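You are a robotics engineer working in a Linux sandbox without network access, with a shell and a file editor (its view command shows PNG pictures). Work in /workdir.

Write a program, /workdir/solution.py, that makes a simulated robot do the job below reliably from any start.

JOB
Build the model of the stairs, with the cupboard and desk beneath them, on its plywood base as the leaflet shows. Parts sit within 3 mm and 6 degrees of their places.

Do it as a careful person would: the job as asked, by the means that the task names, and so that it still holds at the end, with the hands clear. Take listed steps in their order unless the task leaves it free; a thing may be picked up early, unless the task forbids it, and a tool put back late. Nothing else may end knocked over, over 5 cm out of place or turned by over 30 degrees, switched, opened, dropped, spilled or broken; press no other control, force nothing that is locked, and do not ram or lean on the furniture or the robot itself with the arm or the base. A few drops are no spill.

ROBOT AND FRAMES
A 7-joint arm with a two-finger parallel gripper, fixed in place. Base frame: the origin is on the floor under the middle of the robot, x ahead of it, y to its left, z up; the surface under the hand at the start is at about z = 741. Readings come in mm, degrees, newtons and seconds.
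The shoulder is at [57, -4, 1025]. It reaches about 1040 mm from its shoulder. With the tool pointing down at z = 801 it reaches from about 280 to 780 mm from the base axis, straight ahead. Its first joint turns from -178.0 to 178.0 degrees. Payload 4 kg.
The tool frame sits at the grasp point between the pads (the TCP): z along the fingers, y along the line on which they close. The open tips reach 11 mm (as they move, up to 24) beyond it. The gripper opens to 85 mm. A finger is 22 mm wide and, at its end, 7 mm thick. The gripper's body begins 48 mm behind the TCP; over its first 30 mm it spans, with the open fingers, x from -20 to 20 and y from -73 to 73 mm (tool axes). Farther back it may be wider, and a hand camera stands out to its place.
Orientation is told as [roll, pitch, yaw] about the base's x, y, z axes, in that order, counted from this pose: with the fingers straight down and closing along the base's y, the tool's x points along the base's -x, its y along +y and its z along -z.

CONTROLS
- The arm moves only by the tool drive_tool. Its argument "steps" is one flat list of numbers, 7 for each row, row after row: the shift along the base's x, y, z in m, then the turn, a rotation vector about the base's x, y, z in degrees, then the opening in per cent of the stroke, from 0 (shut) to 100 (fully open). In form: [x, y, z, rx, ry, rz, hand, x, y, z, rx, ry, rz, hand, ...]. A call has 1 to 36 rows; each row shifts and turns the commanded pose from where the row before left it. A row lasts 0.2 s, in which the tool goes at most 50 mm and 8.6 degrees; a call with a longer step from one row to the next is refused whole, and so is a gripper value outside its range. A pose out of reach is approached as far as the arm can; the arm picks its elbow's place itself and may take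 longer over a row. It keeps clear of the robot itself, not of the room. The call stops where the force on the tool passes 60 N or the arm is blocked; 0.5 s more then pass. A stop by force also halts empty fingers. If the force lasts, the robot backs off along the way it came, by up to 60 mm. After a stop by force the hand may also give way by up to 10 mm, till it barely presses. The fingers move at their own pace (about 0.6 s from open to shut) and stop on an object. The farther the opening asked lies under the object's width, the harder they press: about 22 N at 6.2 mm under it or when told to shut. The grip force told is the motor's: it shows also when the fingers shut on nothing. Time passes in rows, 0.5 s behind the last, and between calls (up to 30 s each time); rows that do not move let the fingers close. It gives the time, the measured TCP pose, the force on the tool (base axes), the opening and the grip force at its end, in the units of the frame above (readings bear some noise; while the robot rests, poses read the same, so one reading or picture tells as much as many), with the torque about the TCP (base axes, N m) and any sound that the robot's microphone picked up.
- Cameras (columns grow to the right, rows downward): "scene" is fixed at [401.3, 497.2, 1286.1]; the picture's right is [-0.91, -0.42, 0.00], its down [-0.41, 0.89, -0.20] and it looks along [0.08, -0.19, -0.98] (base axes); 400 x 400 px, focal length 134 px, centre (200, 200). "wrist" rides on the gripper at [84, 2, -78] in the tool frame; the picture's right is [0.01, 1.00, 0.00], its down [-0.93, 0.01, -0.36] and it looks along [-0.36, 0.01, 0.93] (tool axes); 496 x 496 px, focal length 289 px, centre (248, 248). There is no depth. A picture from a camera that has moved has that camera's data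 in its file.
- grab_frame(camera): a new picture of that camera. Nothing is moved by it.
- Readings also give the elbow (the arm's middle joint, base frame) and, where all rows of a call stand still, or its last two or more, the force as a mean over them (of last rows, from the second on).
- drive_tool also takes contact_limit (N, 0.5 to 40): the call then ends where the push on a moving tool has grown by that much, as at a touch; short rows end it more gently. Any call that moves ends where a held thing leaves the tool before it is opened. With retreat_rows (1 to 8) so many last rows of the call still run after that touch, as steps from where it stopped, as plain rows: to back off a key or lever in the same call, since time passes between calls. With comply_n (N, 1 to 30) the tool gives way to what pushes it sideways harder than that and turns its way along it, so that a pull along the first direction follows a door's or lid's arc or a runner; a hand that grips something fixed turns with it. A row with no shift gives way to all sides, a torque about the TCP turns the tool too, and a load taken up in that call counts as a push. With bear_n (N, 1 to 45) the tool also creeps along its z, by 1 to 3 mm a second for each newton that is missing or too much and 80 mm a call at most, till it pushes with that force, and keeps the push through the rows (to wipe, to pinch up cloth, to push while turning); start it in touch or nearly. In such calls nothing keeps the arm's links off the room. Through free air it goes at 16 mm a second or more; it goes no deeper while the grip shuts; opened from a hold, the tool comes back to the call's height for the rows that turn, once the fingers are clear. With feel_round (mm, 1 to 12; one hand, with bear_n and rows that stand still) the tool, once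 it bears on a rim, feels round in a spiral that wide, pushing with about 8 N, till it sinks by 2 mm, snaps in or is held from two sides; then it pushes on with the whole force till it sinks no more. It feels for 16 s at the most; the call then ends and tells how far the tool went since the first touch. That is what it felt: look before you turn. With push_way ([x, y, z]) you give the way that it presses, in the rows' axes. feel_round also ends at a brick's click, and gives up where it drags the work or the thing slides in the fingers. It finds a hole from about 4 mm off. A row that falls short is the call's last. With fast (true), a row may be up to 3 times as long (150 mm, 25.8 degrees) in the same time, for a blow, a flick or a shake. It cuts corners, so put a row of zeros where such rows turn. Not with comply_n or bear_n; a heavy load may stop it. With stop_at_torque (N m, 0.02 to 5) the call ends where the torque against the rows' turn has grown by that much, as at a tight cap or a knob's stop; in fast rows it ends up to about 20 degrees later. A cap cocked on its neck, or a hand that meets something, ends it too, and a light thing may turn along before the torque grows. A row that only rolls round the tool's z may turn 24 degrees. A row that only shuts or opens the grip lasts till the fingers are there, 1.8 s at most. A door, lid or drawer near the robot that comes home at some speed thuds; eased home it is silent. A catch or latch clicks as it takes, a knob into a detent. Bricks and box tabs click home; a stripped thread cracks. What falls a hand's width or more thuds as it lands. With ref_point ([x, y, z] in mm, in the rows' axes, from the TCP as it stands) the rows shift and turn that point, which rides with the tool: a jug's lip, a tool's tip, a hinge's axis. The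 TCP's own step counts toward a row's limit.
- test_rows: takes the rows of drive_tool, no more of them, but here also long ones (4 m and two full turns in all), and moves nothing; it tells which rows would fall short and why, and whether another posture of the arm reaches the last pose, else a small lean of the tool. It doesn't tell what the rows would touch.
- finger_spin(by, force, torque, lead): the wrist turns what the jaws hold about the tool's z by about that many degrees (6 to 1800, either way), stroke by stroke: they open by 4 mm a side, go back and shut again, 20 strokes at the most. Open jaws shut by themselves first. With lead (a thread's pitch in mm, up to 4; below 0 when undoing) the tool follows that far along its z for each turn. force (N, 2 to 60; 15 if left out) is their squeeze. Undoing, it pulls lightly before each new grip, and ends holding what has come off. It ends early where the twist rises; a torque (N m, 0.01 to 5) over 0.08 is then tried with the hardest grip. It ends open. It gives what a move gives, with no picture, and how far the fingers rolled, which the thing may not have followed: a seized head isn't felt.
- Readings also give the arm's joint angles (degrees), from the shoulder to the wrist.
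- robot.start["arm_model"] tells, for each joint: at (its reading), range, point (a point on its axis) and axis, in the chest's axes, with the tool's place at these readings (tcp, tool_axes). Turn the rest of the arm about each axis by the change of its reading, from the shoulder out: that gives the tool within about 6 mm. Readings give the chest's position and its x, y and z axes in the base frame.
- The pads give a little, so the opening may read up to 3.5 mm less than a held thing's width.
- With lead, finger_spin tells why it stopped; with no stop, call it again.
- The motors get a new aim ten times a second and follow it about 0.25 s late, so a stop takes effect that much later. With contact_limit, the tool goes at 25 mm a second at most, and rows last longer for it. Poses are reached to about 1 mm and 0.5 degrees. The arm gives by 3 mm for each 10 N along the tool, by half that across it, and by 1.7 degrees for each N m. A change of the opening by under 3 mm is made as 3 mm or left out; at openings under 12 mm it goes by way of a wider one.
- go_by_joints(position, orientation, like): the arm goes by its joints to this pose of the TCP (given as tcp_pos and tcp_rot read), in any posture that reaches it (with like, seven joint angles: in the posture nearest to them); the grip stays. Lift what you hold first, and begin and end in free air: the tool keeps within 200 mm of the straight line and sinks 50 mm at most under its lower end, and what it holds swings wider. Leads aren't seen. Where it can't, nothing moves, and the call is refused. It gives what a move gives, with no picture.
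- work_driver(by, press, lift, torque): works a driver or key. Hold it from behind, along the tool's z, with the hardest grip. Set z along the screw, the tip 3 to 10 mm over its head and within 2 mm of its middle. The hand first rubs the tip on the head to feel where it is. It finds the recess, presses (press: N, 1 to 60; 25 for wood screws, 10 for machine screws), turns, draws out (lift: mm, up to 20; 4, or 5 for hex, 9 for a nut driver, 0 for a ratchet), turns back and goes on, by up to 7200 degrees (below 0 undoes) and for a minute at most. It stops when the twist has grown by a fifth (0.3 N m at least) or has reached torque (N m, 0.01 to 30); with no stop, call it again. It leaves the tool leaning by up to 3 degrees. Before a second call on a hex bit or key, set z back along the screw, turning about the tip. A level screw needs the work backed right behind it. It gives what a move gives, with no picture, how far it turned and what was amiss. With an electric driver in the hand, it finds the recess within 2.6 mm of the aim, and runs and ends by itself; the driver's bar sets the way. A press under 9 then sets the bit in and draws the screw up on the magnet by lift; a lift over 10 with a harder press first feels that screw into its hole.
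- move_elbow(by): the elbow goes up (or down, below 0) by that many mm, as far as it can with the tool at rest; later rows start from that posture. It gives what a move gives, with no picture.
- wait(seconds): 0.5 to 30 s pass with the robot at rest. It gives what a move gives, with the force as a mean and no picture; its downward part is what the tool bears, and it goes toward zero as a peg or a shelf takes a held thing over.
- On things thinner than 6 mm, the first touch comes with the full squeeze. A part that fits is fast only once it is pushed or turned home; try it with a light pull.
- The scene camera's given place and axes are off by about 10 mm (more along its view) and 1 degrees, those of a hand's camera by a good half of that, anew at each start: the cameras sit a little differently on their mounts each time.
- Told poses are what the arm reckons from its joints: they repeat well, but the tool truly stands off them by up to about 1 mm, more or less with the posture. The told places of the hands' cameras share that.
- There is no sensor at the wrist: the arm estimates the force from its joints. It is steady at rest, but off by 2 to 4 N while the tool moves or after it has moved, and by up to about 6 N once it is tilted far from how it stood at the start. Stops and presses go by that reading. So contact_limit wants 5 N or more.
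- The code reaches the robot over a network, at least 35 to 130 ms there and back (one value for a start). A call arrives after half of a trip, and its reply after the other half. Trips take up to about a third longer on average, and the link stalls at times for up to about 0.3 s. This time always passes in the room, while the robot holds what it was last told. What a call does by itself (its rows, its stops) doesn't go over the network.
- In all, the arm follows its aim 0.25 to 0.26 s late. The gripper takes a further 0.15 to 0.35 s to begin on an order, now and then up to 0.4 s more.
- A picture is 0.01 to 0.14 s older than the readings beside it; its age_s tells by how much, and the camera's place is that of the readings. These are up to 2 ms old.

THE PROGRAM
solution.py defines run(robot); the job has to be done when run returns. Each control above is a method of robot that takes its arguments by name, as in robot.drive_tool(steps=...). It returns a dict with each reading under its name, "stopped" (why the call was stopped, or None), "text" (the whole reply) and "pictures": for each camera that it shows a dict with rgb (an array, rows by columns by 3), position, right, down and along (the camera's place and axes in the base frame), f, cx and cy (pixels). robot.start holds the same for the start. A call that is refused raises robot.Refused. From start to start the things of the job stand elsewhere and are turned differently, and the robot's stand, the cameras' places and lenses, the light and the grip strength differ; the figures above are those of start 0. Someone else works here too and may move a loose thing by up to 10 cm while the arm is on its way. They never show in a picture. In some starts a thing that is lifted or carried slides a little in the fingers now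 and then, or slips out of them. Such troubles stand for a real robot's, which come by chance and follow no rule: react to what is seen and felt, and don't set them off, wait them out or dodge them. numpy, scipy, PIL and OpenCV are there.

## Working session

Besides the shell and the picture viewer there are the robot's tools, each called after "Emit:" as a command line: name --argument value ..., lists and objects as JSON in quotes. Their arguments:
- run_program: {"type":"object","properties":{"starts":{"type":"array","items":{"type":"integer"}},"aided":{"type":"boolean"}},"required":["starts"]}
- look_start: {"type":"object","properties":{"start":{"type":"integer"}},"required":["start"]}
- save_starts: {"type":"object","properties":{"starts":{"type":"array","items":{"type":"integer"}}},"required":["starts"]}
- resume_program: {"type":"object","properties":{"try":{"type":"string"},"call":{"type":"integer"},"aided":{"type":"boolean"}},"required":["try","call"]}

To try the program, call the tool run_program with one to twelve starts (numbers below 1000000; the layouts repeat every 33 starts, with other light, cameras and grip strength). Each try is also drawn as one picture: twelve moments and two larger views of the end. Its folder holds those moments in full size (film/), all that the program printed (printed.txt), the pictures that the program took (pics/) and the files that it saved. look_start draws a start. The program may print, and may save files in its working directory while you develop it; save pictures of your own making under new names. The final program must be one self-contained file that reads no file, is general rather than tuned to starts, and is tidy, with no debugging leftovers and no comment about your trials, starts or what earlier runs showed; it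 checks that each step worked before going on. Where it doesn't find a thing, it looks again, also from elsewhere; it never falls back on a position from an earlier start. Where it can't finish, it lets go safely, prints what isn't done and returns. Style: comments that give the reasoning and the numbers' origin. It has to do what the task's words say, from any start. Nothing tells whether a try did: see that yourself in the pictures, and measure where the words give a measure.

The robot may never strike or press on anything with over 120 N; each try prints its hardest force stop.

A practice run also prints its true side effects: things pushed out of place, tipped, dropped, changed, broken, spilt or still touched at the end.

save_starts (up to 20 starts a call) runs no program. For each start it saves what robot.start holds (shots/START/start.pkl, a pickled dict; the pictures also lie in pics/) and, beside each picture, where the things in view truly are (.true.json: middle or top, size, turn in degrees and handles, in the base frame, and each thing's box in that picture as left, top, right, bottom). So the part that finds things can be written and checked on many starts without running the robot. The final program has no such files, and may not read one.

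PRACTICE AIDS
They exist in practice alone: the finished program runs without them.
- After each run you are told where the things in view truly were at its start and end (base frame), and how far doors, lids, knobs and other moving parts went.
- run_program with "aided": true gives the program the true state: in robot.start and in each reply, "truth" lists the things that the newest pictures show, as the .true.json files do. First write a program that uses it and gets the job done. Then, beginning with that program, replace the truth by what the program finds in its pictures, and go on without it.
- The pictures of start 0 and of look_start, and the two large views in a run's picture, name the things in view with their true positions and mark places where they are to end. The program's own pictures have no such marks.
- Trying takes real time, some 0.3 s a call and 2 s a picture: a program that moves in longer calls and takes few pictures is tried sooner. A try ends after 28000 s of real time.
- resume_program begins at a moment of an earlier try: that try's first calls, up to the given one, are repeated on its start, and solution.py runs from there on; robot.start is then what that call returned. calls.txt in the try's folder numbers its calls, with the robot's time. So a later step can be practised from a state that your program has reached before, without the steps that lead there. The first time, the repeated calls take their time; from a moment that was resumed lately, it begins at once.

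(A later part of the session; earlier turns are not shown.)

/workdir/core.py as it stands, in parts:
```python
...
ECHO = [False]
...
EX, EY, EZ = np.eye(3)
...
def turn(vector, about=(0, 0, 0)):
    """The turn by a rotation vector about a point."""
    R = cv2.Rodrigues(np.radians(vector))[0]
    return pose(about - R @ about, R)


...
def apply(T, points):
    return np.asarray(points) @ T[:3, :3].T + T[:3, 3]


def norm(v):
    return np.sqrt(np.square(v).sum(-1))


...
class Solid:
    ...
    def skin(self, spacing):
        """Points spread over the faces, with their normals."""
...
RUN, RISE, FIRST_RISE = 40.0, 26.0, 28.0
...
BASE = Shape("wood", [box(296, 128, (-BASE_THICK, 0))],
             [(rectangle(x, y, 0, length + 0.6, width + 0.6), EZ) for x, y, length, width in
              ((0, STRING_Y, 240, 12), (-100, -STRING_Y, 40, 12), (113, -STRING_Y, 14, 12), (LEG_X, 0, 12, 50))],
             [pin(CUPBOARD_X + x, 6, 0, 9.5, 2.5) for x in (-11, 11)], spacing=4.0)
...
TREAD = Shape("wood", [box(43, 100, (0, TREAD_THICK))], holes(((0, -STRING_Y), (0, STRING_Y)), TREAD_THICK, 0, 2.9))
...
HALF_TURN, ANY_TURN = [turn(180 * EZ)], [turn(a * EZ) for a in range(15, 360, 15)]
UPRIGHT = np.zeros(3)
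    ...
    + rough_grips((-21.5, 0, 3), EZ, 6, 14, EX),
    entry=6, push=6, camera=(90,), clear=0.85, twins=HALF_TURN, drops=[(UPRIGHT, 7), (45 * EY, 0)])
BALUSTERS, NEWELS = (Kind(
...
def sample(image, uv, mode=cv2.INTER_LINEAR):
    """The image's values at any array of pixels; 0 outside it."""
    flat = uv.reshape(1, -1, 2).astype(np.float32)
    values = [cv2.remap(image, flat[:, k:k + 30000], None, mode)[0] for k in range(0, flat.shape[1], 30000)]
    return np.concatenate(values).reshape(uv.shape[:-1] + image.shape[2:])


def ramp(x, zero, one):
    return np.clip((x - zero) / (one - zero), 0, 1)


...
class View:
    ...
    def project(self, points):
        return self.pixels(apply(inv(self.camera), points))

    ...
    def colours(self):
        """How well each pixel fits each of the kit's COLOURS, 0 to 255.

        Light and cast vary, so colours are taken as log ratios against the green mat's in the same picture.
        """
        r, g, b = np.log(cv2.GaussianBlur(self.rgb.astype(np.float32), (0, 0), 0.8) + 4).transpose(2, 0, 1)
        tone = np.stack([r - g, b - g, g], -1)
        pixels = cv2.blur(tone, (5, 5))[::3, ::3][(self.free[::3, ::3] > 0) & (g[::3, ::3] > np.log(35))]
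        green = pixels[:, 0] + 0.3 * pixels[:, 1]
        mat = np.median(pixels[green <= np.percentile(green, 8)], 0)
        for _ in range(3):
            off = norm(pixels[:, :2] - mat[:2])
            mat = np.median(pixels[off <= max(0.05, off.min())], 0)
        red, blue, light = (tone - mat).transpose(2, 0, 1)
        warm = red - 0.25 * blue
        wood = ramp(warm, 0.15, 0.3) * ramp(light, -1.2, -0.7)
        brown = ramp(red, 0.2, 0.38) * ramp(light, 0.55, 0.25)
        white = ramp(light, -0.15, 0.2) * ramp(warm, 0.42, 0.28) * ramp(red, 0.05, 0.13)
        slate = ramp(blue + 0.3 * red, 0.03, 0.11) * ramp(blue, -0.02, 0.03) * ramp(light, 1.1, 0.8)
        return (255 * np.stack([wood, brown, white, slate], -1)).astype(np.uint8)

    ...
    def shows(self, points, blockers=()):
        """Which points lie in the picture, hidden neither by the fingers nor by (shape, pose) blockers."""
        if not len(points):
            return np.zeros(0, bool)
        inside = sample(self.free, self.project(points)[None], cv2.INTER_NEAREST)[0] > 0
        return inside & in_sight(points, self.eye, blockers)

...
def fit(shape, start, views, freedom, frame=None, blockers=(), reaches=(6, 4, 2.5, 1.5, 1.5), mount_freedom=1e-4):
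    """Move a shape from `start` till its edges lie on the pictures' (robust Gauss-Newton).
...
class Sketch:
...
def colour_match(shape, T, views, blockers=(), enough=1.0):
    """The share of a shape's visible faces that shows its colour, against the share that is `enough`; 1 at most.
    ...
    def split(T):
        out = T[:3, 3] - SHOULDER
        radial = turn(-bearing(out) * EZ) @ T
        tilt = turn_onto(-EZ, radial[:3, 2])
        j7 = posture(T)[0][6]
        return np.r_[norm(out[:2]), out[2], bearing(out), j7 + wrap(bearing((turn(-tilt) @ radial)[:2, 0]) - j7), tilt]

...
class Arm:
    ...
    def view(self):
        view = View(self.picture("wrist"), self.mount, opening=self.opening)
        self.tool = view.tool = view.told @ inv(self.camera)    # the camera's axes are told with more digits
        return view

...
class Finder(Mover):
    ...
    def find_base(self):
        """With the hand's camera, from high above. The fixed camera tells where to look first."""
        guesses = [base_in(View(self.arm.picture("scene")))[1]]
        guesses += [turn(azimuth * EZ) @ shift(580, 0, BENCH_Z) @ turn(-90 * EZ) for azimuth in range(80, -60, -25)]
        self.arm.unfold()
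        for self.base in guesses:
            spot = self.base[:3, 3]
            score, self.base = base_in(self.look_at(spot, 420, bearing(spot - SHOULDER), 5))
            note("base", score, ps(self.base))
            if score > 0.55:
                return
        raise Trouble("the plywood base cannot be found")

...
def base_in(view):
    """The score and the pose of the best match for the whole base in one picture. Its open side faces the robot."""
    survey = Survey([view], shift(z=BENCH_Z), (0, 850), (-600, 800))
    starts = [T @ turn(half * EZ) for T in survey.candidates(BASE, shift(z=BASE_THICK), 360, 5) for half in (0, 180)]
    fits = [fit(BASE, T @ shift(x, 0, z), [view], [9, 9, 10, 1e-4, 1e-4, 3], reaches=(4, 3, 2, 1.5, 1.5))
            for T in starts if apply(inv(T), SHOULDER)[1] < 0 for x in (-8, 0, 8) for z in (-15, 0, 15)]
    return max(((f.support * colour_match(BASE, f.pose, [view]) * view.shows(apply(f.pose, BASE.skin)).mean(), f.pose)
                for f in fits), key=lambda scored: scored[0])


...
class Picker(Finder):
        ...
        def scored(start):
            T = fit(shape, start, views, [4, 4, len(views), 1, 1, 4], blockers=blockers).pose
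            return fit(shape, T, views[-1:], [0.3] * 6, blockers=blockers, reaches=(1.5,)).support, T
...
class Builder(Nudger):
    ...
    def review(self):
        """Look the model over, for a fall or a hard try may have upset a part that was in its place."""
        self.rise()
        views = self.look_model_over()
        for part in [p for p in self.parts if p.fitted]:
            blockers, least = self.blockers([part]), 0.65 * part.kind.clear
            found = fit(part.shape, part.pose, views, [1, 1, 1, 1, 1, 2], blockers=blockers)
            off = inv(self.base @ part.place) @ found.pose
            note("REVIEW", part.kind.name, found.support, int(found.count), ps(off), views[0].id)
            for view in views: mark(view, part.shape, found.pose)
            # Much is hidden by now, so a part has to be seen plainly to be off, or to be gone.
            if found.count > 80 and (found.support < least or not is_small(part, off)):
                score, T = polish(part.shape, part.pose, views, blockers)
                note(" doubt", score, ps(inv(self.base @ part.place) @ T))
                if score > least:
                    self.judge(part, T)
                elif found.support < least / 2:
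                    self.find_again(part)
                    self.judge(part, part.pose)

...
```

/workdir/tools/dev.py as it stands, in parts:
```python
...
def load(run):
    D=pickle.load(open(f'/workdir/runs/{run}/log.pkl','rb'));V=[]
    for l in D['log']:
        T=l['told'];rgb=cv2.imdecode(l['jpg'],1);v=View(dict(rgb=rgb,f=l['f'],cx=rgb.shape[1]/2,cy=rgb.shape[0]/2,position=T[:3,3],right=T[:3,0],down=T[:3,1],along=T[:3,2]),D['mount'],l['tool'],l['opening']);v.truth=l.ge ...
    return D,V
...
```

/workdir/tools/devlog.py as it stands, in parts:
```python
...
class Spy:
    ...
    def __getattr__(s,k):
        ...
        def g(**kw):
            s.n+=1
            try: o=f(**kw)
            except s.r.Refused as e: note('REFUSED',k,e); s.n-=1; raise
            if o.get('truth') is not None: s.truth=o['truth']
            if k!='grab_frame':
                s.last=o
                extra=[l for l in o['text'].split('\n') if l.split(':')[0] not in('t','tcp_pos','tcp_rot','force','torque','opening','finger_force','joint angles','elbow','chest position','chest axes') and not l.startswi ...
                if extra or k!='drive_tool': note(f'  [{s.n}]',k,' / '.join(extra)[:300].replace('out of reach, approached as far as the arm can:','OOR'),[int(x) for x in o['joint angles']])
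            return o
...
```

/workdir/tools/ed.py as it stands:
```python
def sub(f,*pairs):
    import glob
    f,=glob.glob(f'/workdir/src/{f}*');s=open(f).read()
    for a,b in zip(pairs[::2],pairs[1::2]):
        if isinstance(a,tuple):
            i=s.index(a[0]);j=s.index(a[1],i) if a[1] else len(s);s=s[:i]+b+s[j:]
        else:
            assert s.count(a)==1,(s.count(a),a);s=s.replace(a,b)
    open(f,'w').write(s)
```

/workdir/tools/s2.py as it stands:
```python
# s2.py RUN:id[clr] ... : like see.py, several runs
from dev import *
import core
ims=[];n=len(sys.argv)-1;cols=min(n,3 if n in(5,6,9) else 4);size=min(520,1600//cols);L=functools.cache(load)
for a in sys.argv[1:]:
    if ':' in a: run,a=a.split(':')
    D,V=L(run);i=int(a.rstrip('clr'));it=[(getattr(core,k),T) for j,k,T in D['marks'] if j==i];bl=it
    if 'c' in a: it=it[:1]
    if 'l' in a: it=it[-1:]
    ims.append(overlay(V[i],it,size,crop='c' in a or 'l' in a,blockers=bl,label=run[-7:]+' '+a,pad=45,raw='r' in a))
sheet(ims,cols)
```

View /workdir/v/a.png

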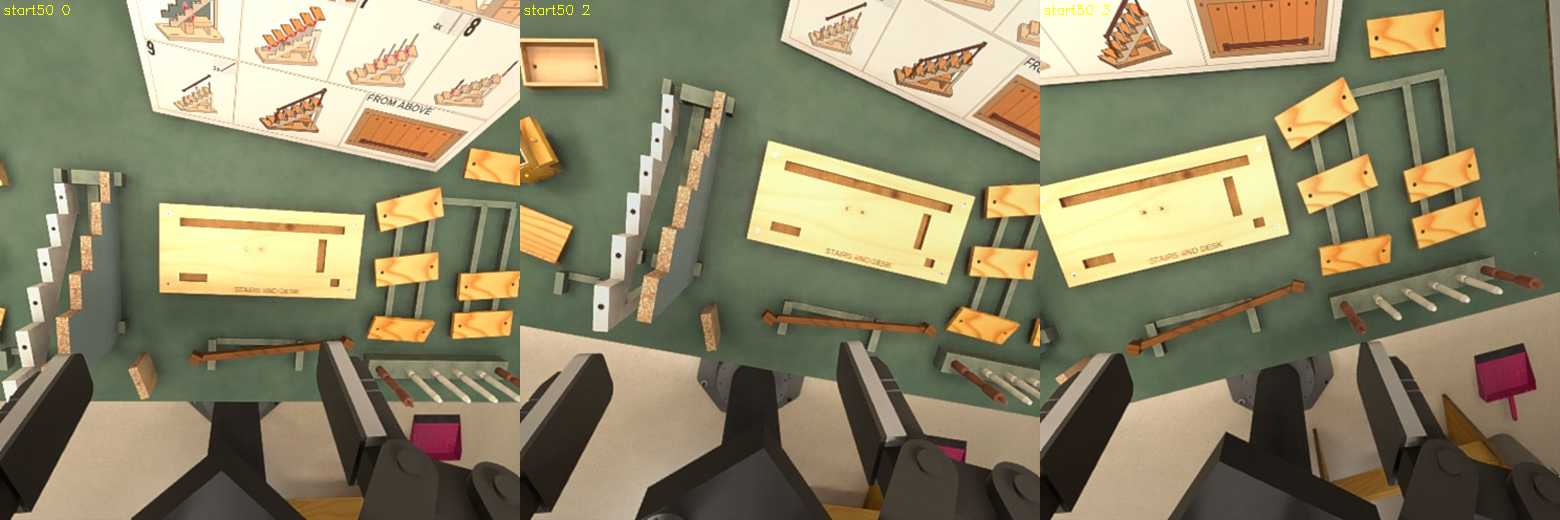

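```bash
cd /workdir/tools; cat > t30.py <<'E'
from dev import *
ECHO[0]=False
import glob
seen=set()
for d in sorted(glob.glob('/workdir/runs/0[23][148]*'))[::-1]:
    r=d.split('/')[-1]
    if r[4:] in seen: continue
    seen.add(r[4:]);D,V=load(r);v=V[0];s,T=base_in(v)
    f=fit(BASE,T,[v],[9,9,10,1e-4,1e-4,3],reaches=(1.5,));c=colour_match(BASE,T,[v])
    top=BASE.skin[BASE.skin_normals[:,2]>.9];px=np.median(sample(v.rgb,v.project(apply(T,top))),0)
    if s<0.88: print(r,f'{s:.2f} sup {f.support:.2f} col {c:.2f} shown {v.shows(apply(T,BASE.skin)).mean():.2f}',px,np.median(sample(v.rgb,v.project(apply(T,top*(1,.1,1)+(0,90,-18)))),0),'err',norm((T-D['base'])[:3,3]).round())
E
time python3 t30.py; grep -c "^base" ../runs/02[148]*/notes.txt | grep -v ":1"
```

```text
028_start50 0.37 sup 0.92 col 0.40 shown 1.00 [254. 246. 168.] [122. 137. 107.] err 1040.0
028_start49 0.60 sup 0.91 col 0.66 shown 1.00 [210. 191. 144.] [105. 118. 102.] err 2.0
028_start48 0.75 sup 0.92 col 0.82 shown 1.00 [247. 202. 140.] [115. 115. 100.] err 1.0
028_start44 0.81 sup 0.91 col 0.88 shown 1.00 [157. 123.  82.] [67. 68. 52.] err 0.0
028_start36 0.06 sup 0.17 col 0.32 shown 1.00 [199. 162. 105.] [246. 217. 169.] err 967.0
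024_start37 0.87 sup 0.87 col 1.00 shown 1.00 [208. 160.  98.] [80. 85. 64.] err 1.0
024_start34 0.36 sup 0.38 col 0.93 shown 1.00 [221. 181. 131.] [74. 71. 65.] err 819.0
021_start19 0.73 sup 0.93 col 0.79 shown 1.00 [226. 195. 122.] [91. 96. 75.] err 1.0
021_start18 0.85 sup 0.85 col 1.00 shown 1.00 [193. 171. 103.] [70. 84. 59.] err 1.0
../runs/021_start35/notes.txt:0
../runs/024_start34/notes.txt:5
../runs/024_start36/notes.txt:3
../runs/028_start36/notes.txt:3
../runs/028_start50/notes.txt:7
real	1m56.784s
user	1m54.681s
sys	0m0.386s
```

```bash
cd /workdir; f() { sed -n "/== checkpoint $2 /,/== checkpoint $3/p" runs/028_start$1/notes.txt | grep -v "^ stage\|^ sight\|^REVIEW\|^ at \|^ shut\|^ way" | cut -c1-170 | head -$4; }; f 35 1 1t1 12; echo; f 35 8 11t7 60 | grep -v "^ hover\|^ held\|^ remeas\|^ down\|INSPECT"; grep "found tread" runs/028_start35/notes.txt
```

```text
== checkpoint 1 call 92 t 191.90 real 416
pick desk leg 3.13 0.75 1.28 1.10 28 28 (0.0 -6.4 51.9 | 180.0 -15.0 90.0)
 remeasure 31 0.77 (-179.6 -179.2 -18.4 | -0.0 -0.1 -8.2)
  [97] drive_tool stops so far: 1 / stopped in row 14: the arm was blocked (arm near the robot's body); the commanded pose is now the measured one [96, 33, -2, 103, 20, 3
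 NOT ARRIVED (6.5 2.7 -16.5 | 1.0 -1.5 -9.2) [ 2.7 -1.2  1.2] [ 96.  33.  -3. 104.  20.  37. -59.]
  [98] drive_tool stops so far: 1 [93, 24, -6, 95, 16, 53, -52]
  [99] drive_tool stops so far: 1 [89, 18, -13, 76, 15, 77, -48]
REFUSED go_by_joints it found no way there; nothing moved
  [100] go_by_joints stops so far: 1 [58, 12, -4, 83, 1, 84, 0]
  [101] drive_tool stops so far: 1 [102, 34, 3, 105, 19, 32, -69]
 remeasure 32 0.80 (-179.6 -179.2 -18.4 | 0.0 -0.2 -8.2)
  [103] drive_tool stops so far: 1 [102, 39, 4, 105, 19, 27, -69]

== checkpoint 8 call 287 t 621.20 real 960
pick tread 2.73 0.00 2.21 0.52 49 59 (0.0 0.0 17.7 | 180.0 0.0 90.0)
  [288] drive_tool stops so far: 1 [38, 65, 9, 34, 1, 91, 43]
  [289] drive_tool stops so far: 1 [38, 65, 9, 34, 1, 91, 43]
  [291] drive_tool stops so far: 1 [38, 65, 9, 34, 1, 91, 43]
  [292] drive_tool stops so far: 1 [27, 56, -8, 63, 8, 60, 100]
  [294] drive_tool stops so far: 1 [27, 58, -8, 63, 8, 58, 100]
  [295] drive_tool stops so far: 1 [27, 58, -8, 63, 8, 58, 100]
  [296] drive_tool stops so far: 1 [27, 58, -8, 63, 8, 58, 100]
  [297] drive_tool stops so far: 1 [27, 56, -9, 62, 8, 61, 100]
  [299] drive_tool stops so far: 1 / stopped in row 11: the held thing left the tool; the commanded pose is now the measured one [51, 33, 2, 99, -1, 47, 46]
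TROUBLE the tread slipped out of the fingers
== checkpoint 8t1 call 299 t 649.90 real 1002
  [300] drive_tool stops so far: 1 [51, 25, 1, 91, 0, 63, 45]
  [301] drive_tool stops so far: 1 [60, 28, 31, 89, -19, 68, -54]
  [302] drive_tool stops so far: 1 [60, 28, 31, 89, -19, 68, -54]
  [304] drive_tool stops so far: 1 [55, 35, 12, 73, -7, 75, 6]
  [306] drive_tool stops so far: 1 [54, 29, -6, 83, 7, 68, 67]
 hunt [92, 93, 94] 0.82 (185.6 -106.4 5.8 | 0.0 16.0 -145.4)
  [308] drive_tool stops so far: 1 [65, 35, 34, 98, -29, 54, -72]
  [310] drive_tool stops so far: 1 [52, 37, 11, 89, -7, 58, 7]
  [312] drive_tool stops so far: 1 [44, 36, -8, 91, 10, 54, 69]
 hunt [95, 96, 97] 0.89 (184.5 -107.5 11.6 | -180.0 -16.4 34.6)
  [314] drive_tool stops so far: 1 [43, 30, -9, 84, 9, 67, 71]
  [315] drive_tool stops so far: 1 [88, 39, -14, 72, 39, 76, 71]
  [317] drive_tool stops so far: 1 [92, 27, -9, 116, 70, 50, 49]
  [319] drive_tool stops so far: 1 [22, 27, -14, 108, -39, 40, -22]
  [320] drive_tool stops so far: 1 [17, 34, -7, 103, -50, 56, -54]
  [322] drive_tool stops so far: 1 [58, 8, 10, 95, -18, 57, -137]
 doubt 0.31 (2.9 -14.7 4.6 | -2.5 1.7 0.2)
pick tread 4.00 1.43 1.73 0.84 53 59 (0.0 11.1 19.8 | 180.0 -15.0 90.0)
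  [324] drive_tool stops so far: 1 [25, 53, -14, 62, 22, 76, 35]
  [326] drive_tool stops so far: 1 [25, 53, -14, 62, 22, 77, 35]
  [327] drive_tool stops so far: 1 [1, 61, -42, 66, 25, 72, 118]
  [328] move_elbow stops so far: 1 [16, 54, -8, 67, -3, 69, 138]
  [330] drive_tool stops so far: 1 [16, 56, -8, 70, -3, 64, 138]
  [331] drive_tool stops so far: 1 [16, 56, -8, 70, -3, 64, 138]
  [332] drive_tool stops so far: 1 [16, 56, -8, 70, -3, 64, 138]
  [333] drive_tool stops so far: 1 [16, 54, -9, 69, -3, 67, 137]
  [335] drive_tool stops so far: 1 [85, 40, 25, 84, -18, 43, -1]
  [337] drive_tool stops so far: 1 [85, 42, 26, 84, -21, 42, 0]
  [339] drive_tool stops so far: 1 [85, 42, 26, 84, -21, 43, 0]
  [340] drive_tool stops so far: 1 [84, 43, 26, 85, -21, 41, 1]
  [341] drive_tool stops so far: 1 [84, 43, 26, 85, -21, 41, 1]
  [342] drive_tool stops so far: 1 [84, 43, 26, 85, -21, 41, 1]
  [343] drive_tool stops so far: 1 [86, 39, 27, 85, -19, 44, 0]
== checkpoint 9 call 344 t 769.60 real 1155
pick tread 5.12 3.00 1.62 0.51 59 59 (0.0 0.0 23.9 | 180.0 0.0 90.0)
found tread 0.85 (385.1 -96.1 9.9 | 0.0 -0.1 -75.9)
found tread 0.82 (225.7 -103.3 10.1 | 0.0 -0.0 -108.8)
found tread 0.81 (381.6 65.7 9.7 | -0.0 0.0 -107.7)
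found tread 0.77 (246.3 1.3 10.0 | -0.0 -0.0 -102.3)
found tread 0.77 (225.4 74.2 9.8 | 0.0 0.0 96.2)
found tread 0.76 (363.4 -7.9 9.7 | -0.0 0.0 -96.9)
```

```bash
cd /workdir; sed -i "s/and not l.startswith('joints allow')/and not l.startswith(('joints allow','stops so far'))/" tools/devlog.py; grep -B1 "doubt" runs/028_start35/notes.txt | head -6; cat tools/why.py tools/t11.py; cd tools; python3 why.py 028_start35:11t7:11 | head -30; grep "^ hunt" ../runs/028_start35/notes.txt | tail -1; python3 s2.py 028_start35:95 96 97
```

```text
REVIEW desk well 0.51 118 (1.7 -0.9 1.2 | 0.4 -1.0 0.9) 98
 doubt 0.31 (2.9 -14.7 4.6 | -2.5 1.7 0.2)
--
REVIEW desk well 0.47 102 (1.4 -0.7 1.3 | -0.2 -0.9 1.1) 126
 doubt 0.40 (9.8 -10.6 6.4 | -30.2 -27.5 7.1)
--
# why.py RUN CKPT PART : why grips are rejected
from dev import *
import core
def name(s): return next((k for k,v in vars(core).items() if v is s),'rack' if s in RACKS else 'surr')
def worst(room,pts): 
    r=[(Room([o],np.eye(4)).gap(pts),name(o[0])) for o in room.obstacles]+[(room.height(pts),'table')];return min(r)
def why(b,p,T=None):
    T=p.pose if T is None else T;room=b.room([p]);out=[]
    for k,g in enumerate(p.kind.grips):
        for tw in p.kind.twins:
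            tool=T@tw@g.pose
            if tool[2,2]>-0.3: continue
            sp=min(slack(tool),slack(shift(z=p.kind.entry+22)@tool),slack(tool@shift(z=-35)))
            h=room.height(apply(tool,finger_cloud(g.width)))+1.2
            f=min(room.gap(apply(tool@shift(z=-z),finger_cloud(g.width+6))) for z in(0,12,24,40))-.5;a=min(room.arm_gap(tool@shift(z=-z)) for z in(0,40))
            out.append((min(sp,h,f,a),k,sp,h,f,a,tool))
    out.sort(key=lambda o:-o[0])
    print(p.kind.name,ps(inv(b.top)@T),'r %.0f'%norm((T[:3,3]-SHOULDER)[:2]))
    for m,k,sp,h,f,a,tool in out[:4]:
        g=p.kind.grips[k];print('  g%d w%.0f c%.1f lean %.0f reach %.0f table %.1f fing %.1f %s arm %.1f %s'%(k,g.width,g.cost,angle_between(tool[:3,2],-EZ),sp,h,f,worst(room,apply(tool,finger_cloud(g.width+6)))[1],a,worst(room,apply(tool,HAND_BODY))[1]),np.round(posture(tool)[0][4:]),'%.0f'%norm(wrist_of(tool)))
if __name__=='__main__':
    for a in sys.argv[1:]:
        r,c,k=a.split(':');b,D,V=offline(r,c);why(b,b.parts[int(k)])
# offline dry run of the planner: t11.py [-v] RUN[:CKPT[:PART]] | hN (hunt case N)
from dev import *
import core
def dry(b,only=None):
    out=[]
    b.pick=b.carry=lambda *a:None;b.set_down=lambda *a:None;b.travel=lambda *a:None;b.remeasure=lambda *a:None;b.find_again=lambda p:None
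    a=b.arm;a.view=lambda:None;a.drive=a.glide=lambda *x,**k:True;a.force=0;a.stopped=None
    for k,p in enumerate(b.parts):
        s='';t=time.time();b.tries.clear()
        if (only is None or k==only) and not p.fitted and b.alike(p):
            for it in range(7):
                plan=b.choose(p)
                if plan: s+=f'{plan.cost:.1f}';break
                n=len(NOTES)
                try: b.bring_within_reach(p)
                except Trouble: s+='STUCK';break
                l=[x for x in NOTES[n:] if x.startswith(('slide','stopover'))][0]
                s+='R' if l.startswith('stop') else ('' if 'True' in l else '?')+''.join(l.split()[2:6])+' '
            else: s+='LOOP'
            out.append(f'{k}:{s}'+(f'({time.time()-t:.0f}s)' if time.time()-t>5 else ''))
        if k==only: break
        if only is None: p.pose,p.fitted=b.base@p.place,True
    return ' '.join(out)
def get(a):
    if a[0]=='h':
        import hb
        b,p,views,s,t=hb.case(hb.CASES[int(a[1:])]);p.pose=b.hunt(p,views,(s[0]-220,s[0]+220),(s[1]-220,s[1]+220))[1];return b,b.parts.index(p)
    w=a.split(':')+['0'];return offline(*w[:2])[0],int(w[2]) if len(w)>3 else None
if __name__=='__main__':
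    for a in sys.argv[1:]:
        if a[0]!='-':
            b,k=get(a);ECHO[0]='-v' in sys.argv
            print(a,*([] if k is None else [b.parts[k].kind.name,ps(inv(b.top)@b.parts[k].pose)]),dry(b,k),flush=True)
tread (184.5 -107.4 11.6 | -180.0 16.4 -145.4) r 479
 hunt [133, 134, 135] 0.89 (184.6 -107.4 11.7 | 179.9 -16.4 34.6)
```

View /workdir/v/a.png

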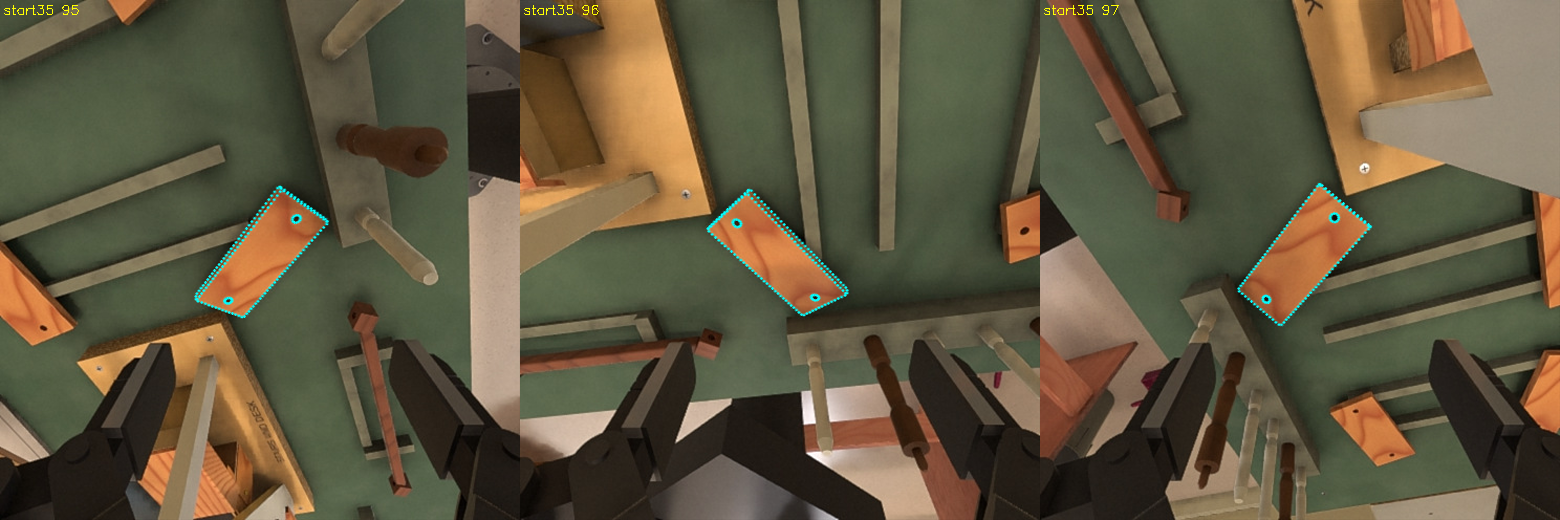

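```bash
cd /workdir/tools; python3 - <<'E'
from ed import sub
sub('25','''clear=0.85, twins=HALF_TURN, drops=[(UPRIGHT, 7), (45 * EY, 0)])''','''clear=0.85, twins=[turn(180 * axis, TREAD.centre) for axis in (EZ, EY, EX)],
    drops=[(UPRIGHT, 7), (45 * EY, 0)])''')
sub('30','''        wood = ramp(warm, 0.15, 0.3) *''','''        clipped = ramp(r, np.log(246), np.log(257))       # there the red is stronger than it reads
        wood = ramp(warm + 0.1 * clipped, 0.15, 0.3) *''')
sub('70','''    return max(((f.support * colour_match(BASE, f.pose, [view]) * view.shows(apply(f.pose, BASE.skin)).mean(), f.pose)
                for f in fits), key=lambda scored: scored[0])''','''    scores = [f.support * colour_match(BASE, f.pose, [view], enough=0.4) * view.shows(apply(f.pose, BASE.skin)).mean()
              for f in fits]
    return max(scores), fits[np.argmax(scores)].pose''','if score > 0.55:','if score > 0.62:')
sub('90','''                if score > least:
                    self.judge''','''                if score > max(least, min(found.support, least) + 0.1):
                    self.judge''')
E
cd ..; cat > tools/f.sh <<'E'
#!/bin/sh
# f.sh RUN FROM TO N
sed -n "/== checkpoint $2 /,/== checkpoint $3 /p" /workdir/runs/$1/notes.txt | grep -v "^ stage\|^ sight\|^REVIEW\|^ at \|^ way\|stops so far" | sed 's/ call.*//;s/drive_tool the tool went since the first touch://' | cut -c1-135 | head -$4
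E
chmod +x tools/f.sh; tools/f.sh 028_start46 15t3 15t7 36 | tail -24; tools/f.sh 028_start46 15t13 16 22 | tail -17
```

```text
 shut 4.80 (-0.1 -0.3 0.3 | 0.1 -0.1 0.1) [-0.2  1.5  2.9] 67.00 0.73
 held 147 0.56 14 (0.1 -0.3 0.2 | 0.1 0.2 0.2) 4.80 TRUE [-0.3 -0.4  1.8] foot 0.8 tilt 90
  [484] move_elbow  [-4, 54, -10, 68, 10, 58, 73]
 held 148 0.52 15 (0.1 -0.3 0.3 | 0.0 0.2 0.2) 4.80 TRUE [ 0.4 -0.9  2.3] foot -0.7 tilt 89
 down (-0.1 -0.6 0.7 | -0.1 -0.1 -0.1) [-0.2  0.9  1.3] True J [ -4.  57. -10.  69.  11.  55.  73.] [ 409.  -30. 1257.]
pick baluster 6.71 3.50 1.18 2.03 25 25 (-22.6 0.0 88.5 | 180.0 70.0 180.0)
 remeasure 149 0.90 (74.9 132.8 -13.0 | -179.9 89.7 165.5)
 remeasure 150 0.92 (75.0 133.6 -12.3 | 180.0 89.3 165.0)
 shut 8.70 (0.2 0.5 0.1 | -0.1 -0.0 -0.1) [-0.5  0.9  1.1] 22.80 4.73
 held 151 0.89 90 (-0.2 -0.3 0.5 | 0.2 -0.0 -0.1) 8.70 TRUE [ 0.  -1.   0.9] foot -1.1 tilt 91
 held 152 0.57 45 (0.2 -0.3 0.2 | 0.1 0.2 -0.1) 8.70 TRUE [-0.1 -0.2  1.4] foot 0.9 tilt 0
 swung 0.28 76 [4.69 0.49]
 hover (4.7 1.0 20.3 | 0.2 0.0 -0.1) [1.3 1.4 2.6]
 held 153 0.58 23 (0.2 -0.3 0.3 | 0.1 0.1 -0.0) 8.70 TRUE [ 0.3 -0.3  1.5] foot 1.0 tilt 0
 swung 0.39 68 [3.32 0.51]
 hover (3.2 1.2 19.8 | 0.2 -0.1 -0.2) [1.7 1.3 2.4]
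 down (3.9 1.0 16.9 | 0.1 -0.2 -0.1) [1.8 0.7 5.5] True
  [508]  [1.5, 0.0, -1.6] [36, 47, -2, 89, 53, 97, 34]
 felt (4.9 1.4 15.3 | -0.3 -0.5 -1.1) [-0.7  2.7  9.2] False
 held 154 0.58 36 (-0.5 -0.3 -0.6 | -0.2 -0.2 0.5) 8.70 TRUE [ 0.  -0.3  2.2] foot 1.7 tilt 1
 swung 0.61 62 [2.2  0.56]
 hover (1.9 0.4 20.7 | -0.2 0.1 -0.2) [1.1 1.6 2.7]
 down (-0.2 0.1 9.4 | -0.2 0.1 -0.2) [1.2 1.5 4.1] True
  [513]  [0.5, 0.2, -1.6] [36, 48, -2, 89, 52, 97, 33]
 down (-2.1 0.7 1.7 | 0.2 0.1 -0.1) [-1.5  0.6  0. ] True J [-31.  64. -16.  68. -25.  64. 118.] [ 380.9 -200.  1209.1]
 hunt [206, 207, 208] 0.85 (37.9 109.7 5.8 | 90.5 -18.2 77.0)
 hunt [209, 210, 211] 0.91 (38.1 110.0 5.8 | -90.8 -3.4 -102.9)
pick baluster 8.19 4.30 1.94 1.95 15 25 (-22.1 0.0 94.6 | 180.0 -54.0 0.0)
 remeasure 216 0.90 (37.8 109.6 -12.5 | -101.9 86.6 -114.6)
 remeasure 217 0.71 (38.0 110.3 -12.1 | -101.9 86.6 -114.7)
 shut 8.70 (0.0 0.0 -0.4 | 0.1 0.0 -0.0) [ 0.1 -0.2  2.6] 24.70 4.73
 held 218 0.61 32 (-1.4 -0.3 2.9 | -0.4 0.0 -0.5) 8.70 TRUE [ 0.4 -3.4  2.1] foot -0.8 tilt 91
 held 219 0.52 31 (0.0 -0.0 -0.0 | 0.0 0.1 0.0) 8.70 TRUE [ 0.4 -1.6  1.8] foot 2.3 tilt 0
 swung 0.78 48 [0.2  0.18]
 hover (0.2 0.4 20.6 | -0.1 0.0 -0.1) [-0.3 -0.5  1. ]
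 held 220 0.49 32 (0.0 0.0 -0.0 | -0.0 0.0 -0.0) 8.70 TRUE [ 0.2 -1.5  2.6] foot 2.1 tilt 0
 swung 0.80 48 [0.29 0.17]
 hover (0.4 0.3 20.8 | -0.0 -0.1 -0.1) [-0.3 -0.4  1.1]
 down (-0.1 0.5 -1.1 | 0.0 -0.0 -0.1) [-0.8  0.2 -0.1] True
INSPECT baluster 0.67 (0.7 0.7 -0.1 | -0.1 0.2 -0.0) TRUE [ 1.4 -2.2  1. ] foot 0.5 tilt 0
== checkpoint 16
```

```bash
cd /workdir && ls && cat build.sh && wc -l src/*.py && ls runs | tail -20 && df -h . | tail -1
```

```text
build.sh
core.py
data
pics
runs
shots
solution.py
src
start0
tools
v
#!/bin/sh
# build.sh [dev file]: core.py = the program; solution.py = program (+ dev file)
cd /workdir; cat src/*.py > core.py
if [ -n "$1" ]; then cat core.py tools/devlog.py "$@" > solution.py; else cp core.py solution.py; fi
    18 src/05_dev.py
   262 src/10_geometry.py
   129 src/20_models.py
   158 src/25_plan.py
   209 src/30_vision.py
   204 src/40_search.py
   162 src/50_arm.py
   267 src/60_bench.py
   260 src/70_finder.py
   325 src/80_hands.py
   156 src/85_nudge.py
   256 src/90_builder.py
  2406 total
024_start38
024_start40
024_start41
024_start42
024_start43
025_start43
026_start43
027_start35
028_start35
028_start36
028_start39
028_start43
028_start44
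028_start45
028_start46
028_start47
028_start48
028_start49
028_start50
028_start51
/dev/vda        252G  2.7G   79G   4% /
```

```bash
cd /workdir && cat src/90_builder.py
```

```text
# ----------------------------------------------------------------------------
# Building.
# ----------------------------------------------------------------------------

def is_small(part, off):
    """Whether an offset from a part's place lies well inside the job's 3 mm and 6 degrees."""
    if part.kind is TREADS:         # till its post is in, it can swing on its pin as far as the next riser lets it
        off = turn(-np.clip(bearing(off[:2, 0]), -8, 8) * EZ, STRING_Y * EY) @ off
    angle = norm(turn_between(np.eye(4), off)) if part.shape.flat_sided else angle_between(off[:3, 2], EZ)
    return norm(apply(off, part.shape.centre) - part.shape.centre) < 2.5 and angle < 4


class Builder(Nudger):

    def sight(self, part, view):
        """The model frame as this view shows it, so that the arm's and the camera's errors cancel."""
        members = [(BASE, np.eye(4))] + [(p.shape, inv(self.base) @ p.pose) for p in self.parts if p.fitted]
        found = fit(Group(members), self.base, [view], [1.5, 1.5, 0.3, 0.05, 0.05, 0.4], self.base @ part.place,
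                    self.blockers(), (4, 2.5, 1.5, 1.5))
        note(" sight", view.id, found.support, int(found.count), ps(inv(self.base @ part.place) @ found.pose @ part.place))
        for shape, T in members:
            mark(view, shape, found.pose @ T)
        return found.pose

    def swung(self, tread, view, model):
        """How far a tread's free hole is off the string's under it: till its post is in, it swings on its pin."""
        T, pin_, blockers = model @ inv(self.base) @ tread.pose, model @ tread.place @ shift(y=STRING_Y), self.blockers([tread])
        fits = [(fit(TREAD, turn(angle * EZ, pin_[:3, 3]) @ T, [view], [0.3, 0.3, 0.05, 0.05, 0.05, 3], pin_, blockers), angle)
                for angle in range(-9, 10, 3)]
        found, _ = max(fits, key=lambda tried: tried[0].support - abs(tried[1]) / 100)
        if found.support < 0.8 * self.least_support(tread):
            raise Trouble("the tread does not lie where the post has to go")
        tread.pose = self.base @ inv(model) @ found.pose
        off = apply(inv(model @ tread.place) @ found.pose, -STRING_Y * EY)[:2] + (0, STRING_Y)
        note(" swung", found.support, int(found.count), off)
        return off

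    def seat(self, part, plan):
        """Lower the held part onto its pins or into its slots. Where it stops high, lift it, look and aim anew."""
        arm, entry, model = self.arm, part.kind.entry, self.base
        place, home = part.place @ part.release @ plan.place.twin, min(entry / 3, 3)

        def tool_at(height, aside=(0, 0)):
            return model @ shift(*aside, height) @ place @ inv(self.in_hand)

        def height():
            self.check_hold()
            return (inv(model) @ arm.tool @ self.in_hand - place)[2, 3]
        # A tread goes down half a millimetre from the next riser, so a part arrives beside its way if that is roomier.
        room, cloud = self.room(), self.load()
        aside = max(itertools.product((0, -7, 7), repeat=2),
                    key=lambda aside: min(room.hand_gap(tool_at(entry + 16, aside), cloud), 8) - norm(aside) / 7)
        self.carry(tool_at(entry + 16, aside) @ self.in_hand)
        for attempt in range(4):
            view = self.measure_held()
            model = self.sight(part, view)
            mouth = np.zeros(2) if part.shape.flat_sided else self.swung(part.mates[0], view, model)
            arm.glide([tool_at(entry + 3, mouth)])
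            self.check_hold()
            note(" hover", ps(inv(model) @ arm.tool @ self.in_hand @ inv(pose((0, 0, 0), place[:3, :3])) - pose(place[:3, 3], np.zeros((3, 3)))), arm.force)
            if attempt == 0:          # the first look is from too high up to go by
                continue
            path = []
            if mouth.any():
                # The tenon enters the tread and then brings it round over the string's hole.
                path = straight(arm.aim, tool_at(entry - 3, mouth), 1.5)
                path += straight(path[-1], tool_at(entry - 4.5), 2) + [tool_at(entry - 4.5)]
            arm.drive(path + straight(path[-1] if path else arm.aim, tool_at(-7), 1.5), contact_limit=6)
            note(" down", ps(inv(model) @ arm.tool @ self.in_hand @ inv(pose((0, 0, 0), place[:3, :3])) - pose(place[:3, 3], np.zeros((3, 3)))), arm.force, bool(arm.stopped))
            if height() > home:       # slots leave 0.3 mm a side, which is about as true as the arm lands
                arm.drive([arm.aim] * 2, bear_n=part.kind.push, feel_round=2.5, push_way=[0, 0, -1])
                arm.aim = arm.tool
                note(" felt", ps(inv(model) @ arm.tool @ self.in_hand @ inv(pose((0, 0, 0), place[:3, :3])) - pose(place[:3, 3], np.zeros((3, 3)))), arm.force, bool(arm.stopped))
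            if height() < home:
                return self.let_go(plan.place.opening)
            arm.glide([shift(z=max(entry - height(), 0) + 3) @ arm.aim])
        raise Trouble(f"the {part.kind.name} does not go in")

    def judge(self, part, T):
        """Take it that a part is at pose T. It counts as fitted if that is its place and its mates are in."""
        goal = self.base @ part.place
        T = part.kind.nearest_twin(T, goal)
        part.fitted = is_small(part, inv(goal) @ T) and all(mate.fitted for mate in part.mates)
        part.pose = goal if part.fitted and part.kind is not TREADS else T
        return part.fitted

    def inspect(self, part):
        """See that the part is in its place. If the first glance leaves a doubt, look from all round."""
        view = self.arm.view()
        model, blockers = self.sight(part, view), self.blockers([part])
        found = fit(part.shape, model @ part.place, [view], [1, 1, 1, 1, 1, 2], blockers=blockers)
        mark(view, part.shape, found.pose)
        note("INSPECT", part.kind.name, found.support, ps(inv(model @ part.place) @ found.pose), against(view, part, model @ part.place))
        if found.support < 0.8 * part.kind.clear or not self.judge(part, self.base @ inv(model) @ found.pose):
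            self.rise()
            views = self.look_round(apply(model @ part.place, part.shape.centre), 150 + part.shape.radius)
            score, T = polish(part.shape, model @ part.place, views, blockers)
            for view in views: mark(view, part.shape, T)
            note("SECOND", views[0].id, score, ps(inv(model @ part.place) @ T))
            if score < 0.65 * part.kind.clear or not self.judge(part, T):
                raise Trouble(f"the {part.kind.name} does not sit in its place")

    def review(self):
        """Look the model over, for a fall or a hard try may have upset a part that was in its place."""
        self.rise()
        views = self.look_model_over()
        for part in [p for p in self.parts if p.fitted]:
            blockers, least = self.blockers([part]), 0.65 * part.kind.clear
            found = fit(part.shape, part.pose, views, [1, 1, 1, 1, 1, 2], blockers=blockers)
            off = inv(self.base @ part.place) @ found.pose
            note("REVIEW", part.kind.name, found.support, int(found.count), ps(off), views[0].id)
            for view in views: mark(view, part.shape, found.pose)
            # Much is hidden by now, so a part has to be seen plainly to be off, or to be gone.
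            if found.count > 80 and (found.support < least or not is_small(part, off)):
                score, T = polish(part.shape, part.pose, views, blockers)
                note(" doubt", score, ps(inv(self.base @ part.place) @ T))
                if score > max(least, min(found.support, least) + 0.1):
                    self.judge(part, T)
                elif found.support < least / 2:
                    self.find_again(part)
                    self.judge(part, part.pose)

    def straighten(self, part):
        """Right a string that leans in its slots, without lifting it: others may rest on it. False if that is not the case."""
        arm, place = self.arm, self.base @ part.place
        if part.kind not in STRINGS or norm((part.pose - place)[:3, 3]) > 4 or norm(turn_between(place, part.pose)) > 12:
            return False
        plan = self.tries.total() < 2 and best_plan(part.kind, self.holds(part, part.pose), self.holds(part, place))
        if plan:
            self.pick(part, plan)
            tool = place @ inv(self.in_hand)
            arm.drive(straight(arm.aim, tool, 2) + straight(tool, shift(z=-5) @ tool, 1.5), contact_limit=10)
            note("STRAIGHTEN", ps(inv(tool) @ arm.tool), arm.force)
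            self.let_go(plan.place.opening)
            for other in self.parts:          # what leant with it has come back with it, as far as a look bears out
                if other.pose is not None and norm((other.pose - self.base @ other.place)[:3, 3]) < 35:
                    self.judge(other, self.base @ other.place)
            self.review()
        return bool(plan)

    def alike(self, part):
        """The loose parts that can stand in for a part. One that lies on the model or on another has to go first."""
        def on_top(p):
            points = apply(p.pose, p.shape.skin)
            return in_sight(points, points[0] - 1e4 * EZ, self.things([p])).mean() < 0.9
        loose = [p for p in self.parts if p.kind is part.kind and not p.fitted and p.pose is not None]
        return list(filter(on_top, loose)) or loose

    def choose(self, part):
        """Let the like part that is easiest to get at be this one. Gives its plan, or None."""
        final = self.final_holds(part)
        plans = [(best_plan(p.kind, self.holds(p, p.pose), final), p) for p in self.alike(part)]
        plan, best = min(plans, key=lambda option: option[0].cost if option[0] else np.inf)
        part.pose, best.pose = best.pose, part.pose
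        return plan

    def bring_within_reach(self, part):
        """For a part that no grip takes straight to its place."""
        moves = self.regrip, self.nudge, self.clear_way, functools.partial(self.nudge, surely=False)
        for move, T in itertools.product(moves, [p.pose for p in self.alike(part)]):
            other = next(p for p in self.parts if p.pose is T)
            part.pose, other.pose = other.pose, part.pose
            if move(part):
                return
        raise Stuck(f"the {part.kind.name} lies where the hand cannot take it")

    def strays(self, part):
        """Loose parts of other kinds that lie on the model and have to come off it first, the highest first."""
        def place(p):
            return apply(inv(self.base) @ p.pose, p.shape.centre)
        loose = [p for p in self.parts if p.kind is not part.kind and not p.fitted and p.pose is not None]
        return sorted((p for p in loose if (abs(place(p)) < BASE.high)[:2].all()), key=lambda p: -place(p)[2])

    def work_on(self, part):
        """Fit a part, or do the next thing that has to be done before it can be taken."""
        if not self.alike(part):
            self.find_again(part)
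        if self.straighten(part) or any(self.regrip(stray) for stray in self.strays(part)):
            return
        plan = self.choose(part)
        if plan:
            self.pick(part, plan)
            self.seat(part, plan)
            self.inspect(part)
        else:
            self.bring_within_reach(part)

    def recover(self, part):
        """After trouble: put back what is held, find the part that was in work, and see to the model."""
        at_model = BASE.distance(apply(inv(self.base), self.arm.tool[None, :3, 3]) * (1, 1, 0))[0] < 100
        if self.held is not None:
            self.put_back()
        lost = part if self.handled is None or self.handled.fitted else self.handled
        self.find_again(lost)
        self.judge(lost, lost.pose)
        if at_model:
            self.review()

    def build(self):
        """Work on the first part that is not in its place, till a last look finds them all in."""
        turns, trouble = collections.Counter(), None
        for part in iter(lambda: next((p for p in self.parts if not p.fitted), None), None):
            turns[part] += 1
            if turns[part] == 1:
                self.tries.clear()
                checkpoint(self, str(self.parts.index(part)))
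            elif turns[part] > 16:
                raise Stuck(f"the {part.kind.name} could not be fitted")
            try:
                if trouble is None or isinstance(trouble, Replan):
                    self.work_on(part)
                else:
                    self.recover(part)
                trouble = None
                if all(p.fitted for p in self.parts):
                    checkpoint(self, "19")
                    self.review()
            except Trouble as error:
                note("TROUBLE", error)
                checkpoint(self, f"{self.parts.index(part)}t{turns[part]}")
                print(f"Trouble: {error}.")
                trouble = error
                turns[part] += 4 * isinstance(error, Stuck)      # a fresh look may help, but not many

    def stand_clear(self):
        """Let go of whatever is still held and take the hand away from the work."""
        if self.held is not None:
            self.put_back()
        if self.base is not None:
            self.rise()

    def prepare(self):
        self.find_base()
        self.unknown = UNSEEN
        self.calibrate()
        views = self.overview()
        self.find_leaflet(views)
        self.find_parts(views)
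        for part in self.parts:
            if part.pose is None:
                with contextlib.suppress(Trouble):      # it may come to light as others are taken away
                    self.find_again(part)
        self.unknown = []


def run(robot):
    builder = Builder(robot, leaflet_steps())
    try:
        builder.prepare()
        builder.build()
    except (Trouble, robot.Refused) as error:
        print(f"Stopped: {error}.")
    finally:
        builder.stand_clear()
    missing = [part.kind.name for part in builder.parts if not part.fitted]
    print(f"Not done; still to be fitted: {', '.join(missing)}." if missing else "All 19 parts are seen in their places.")
```

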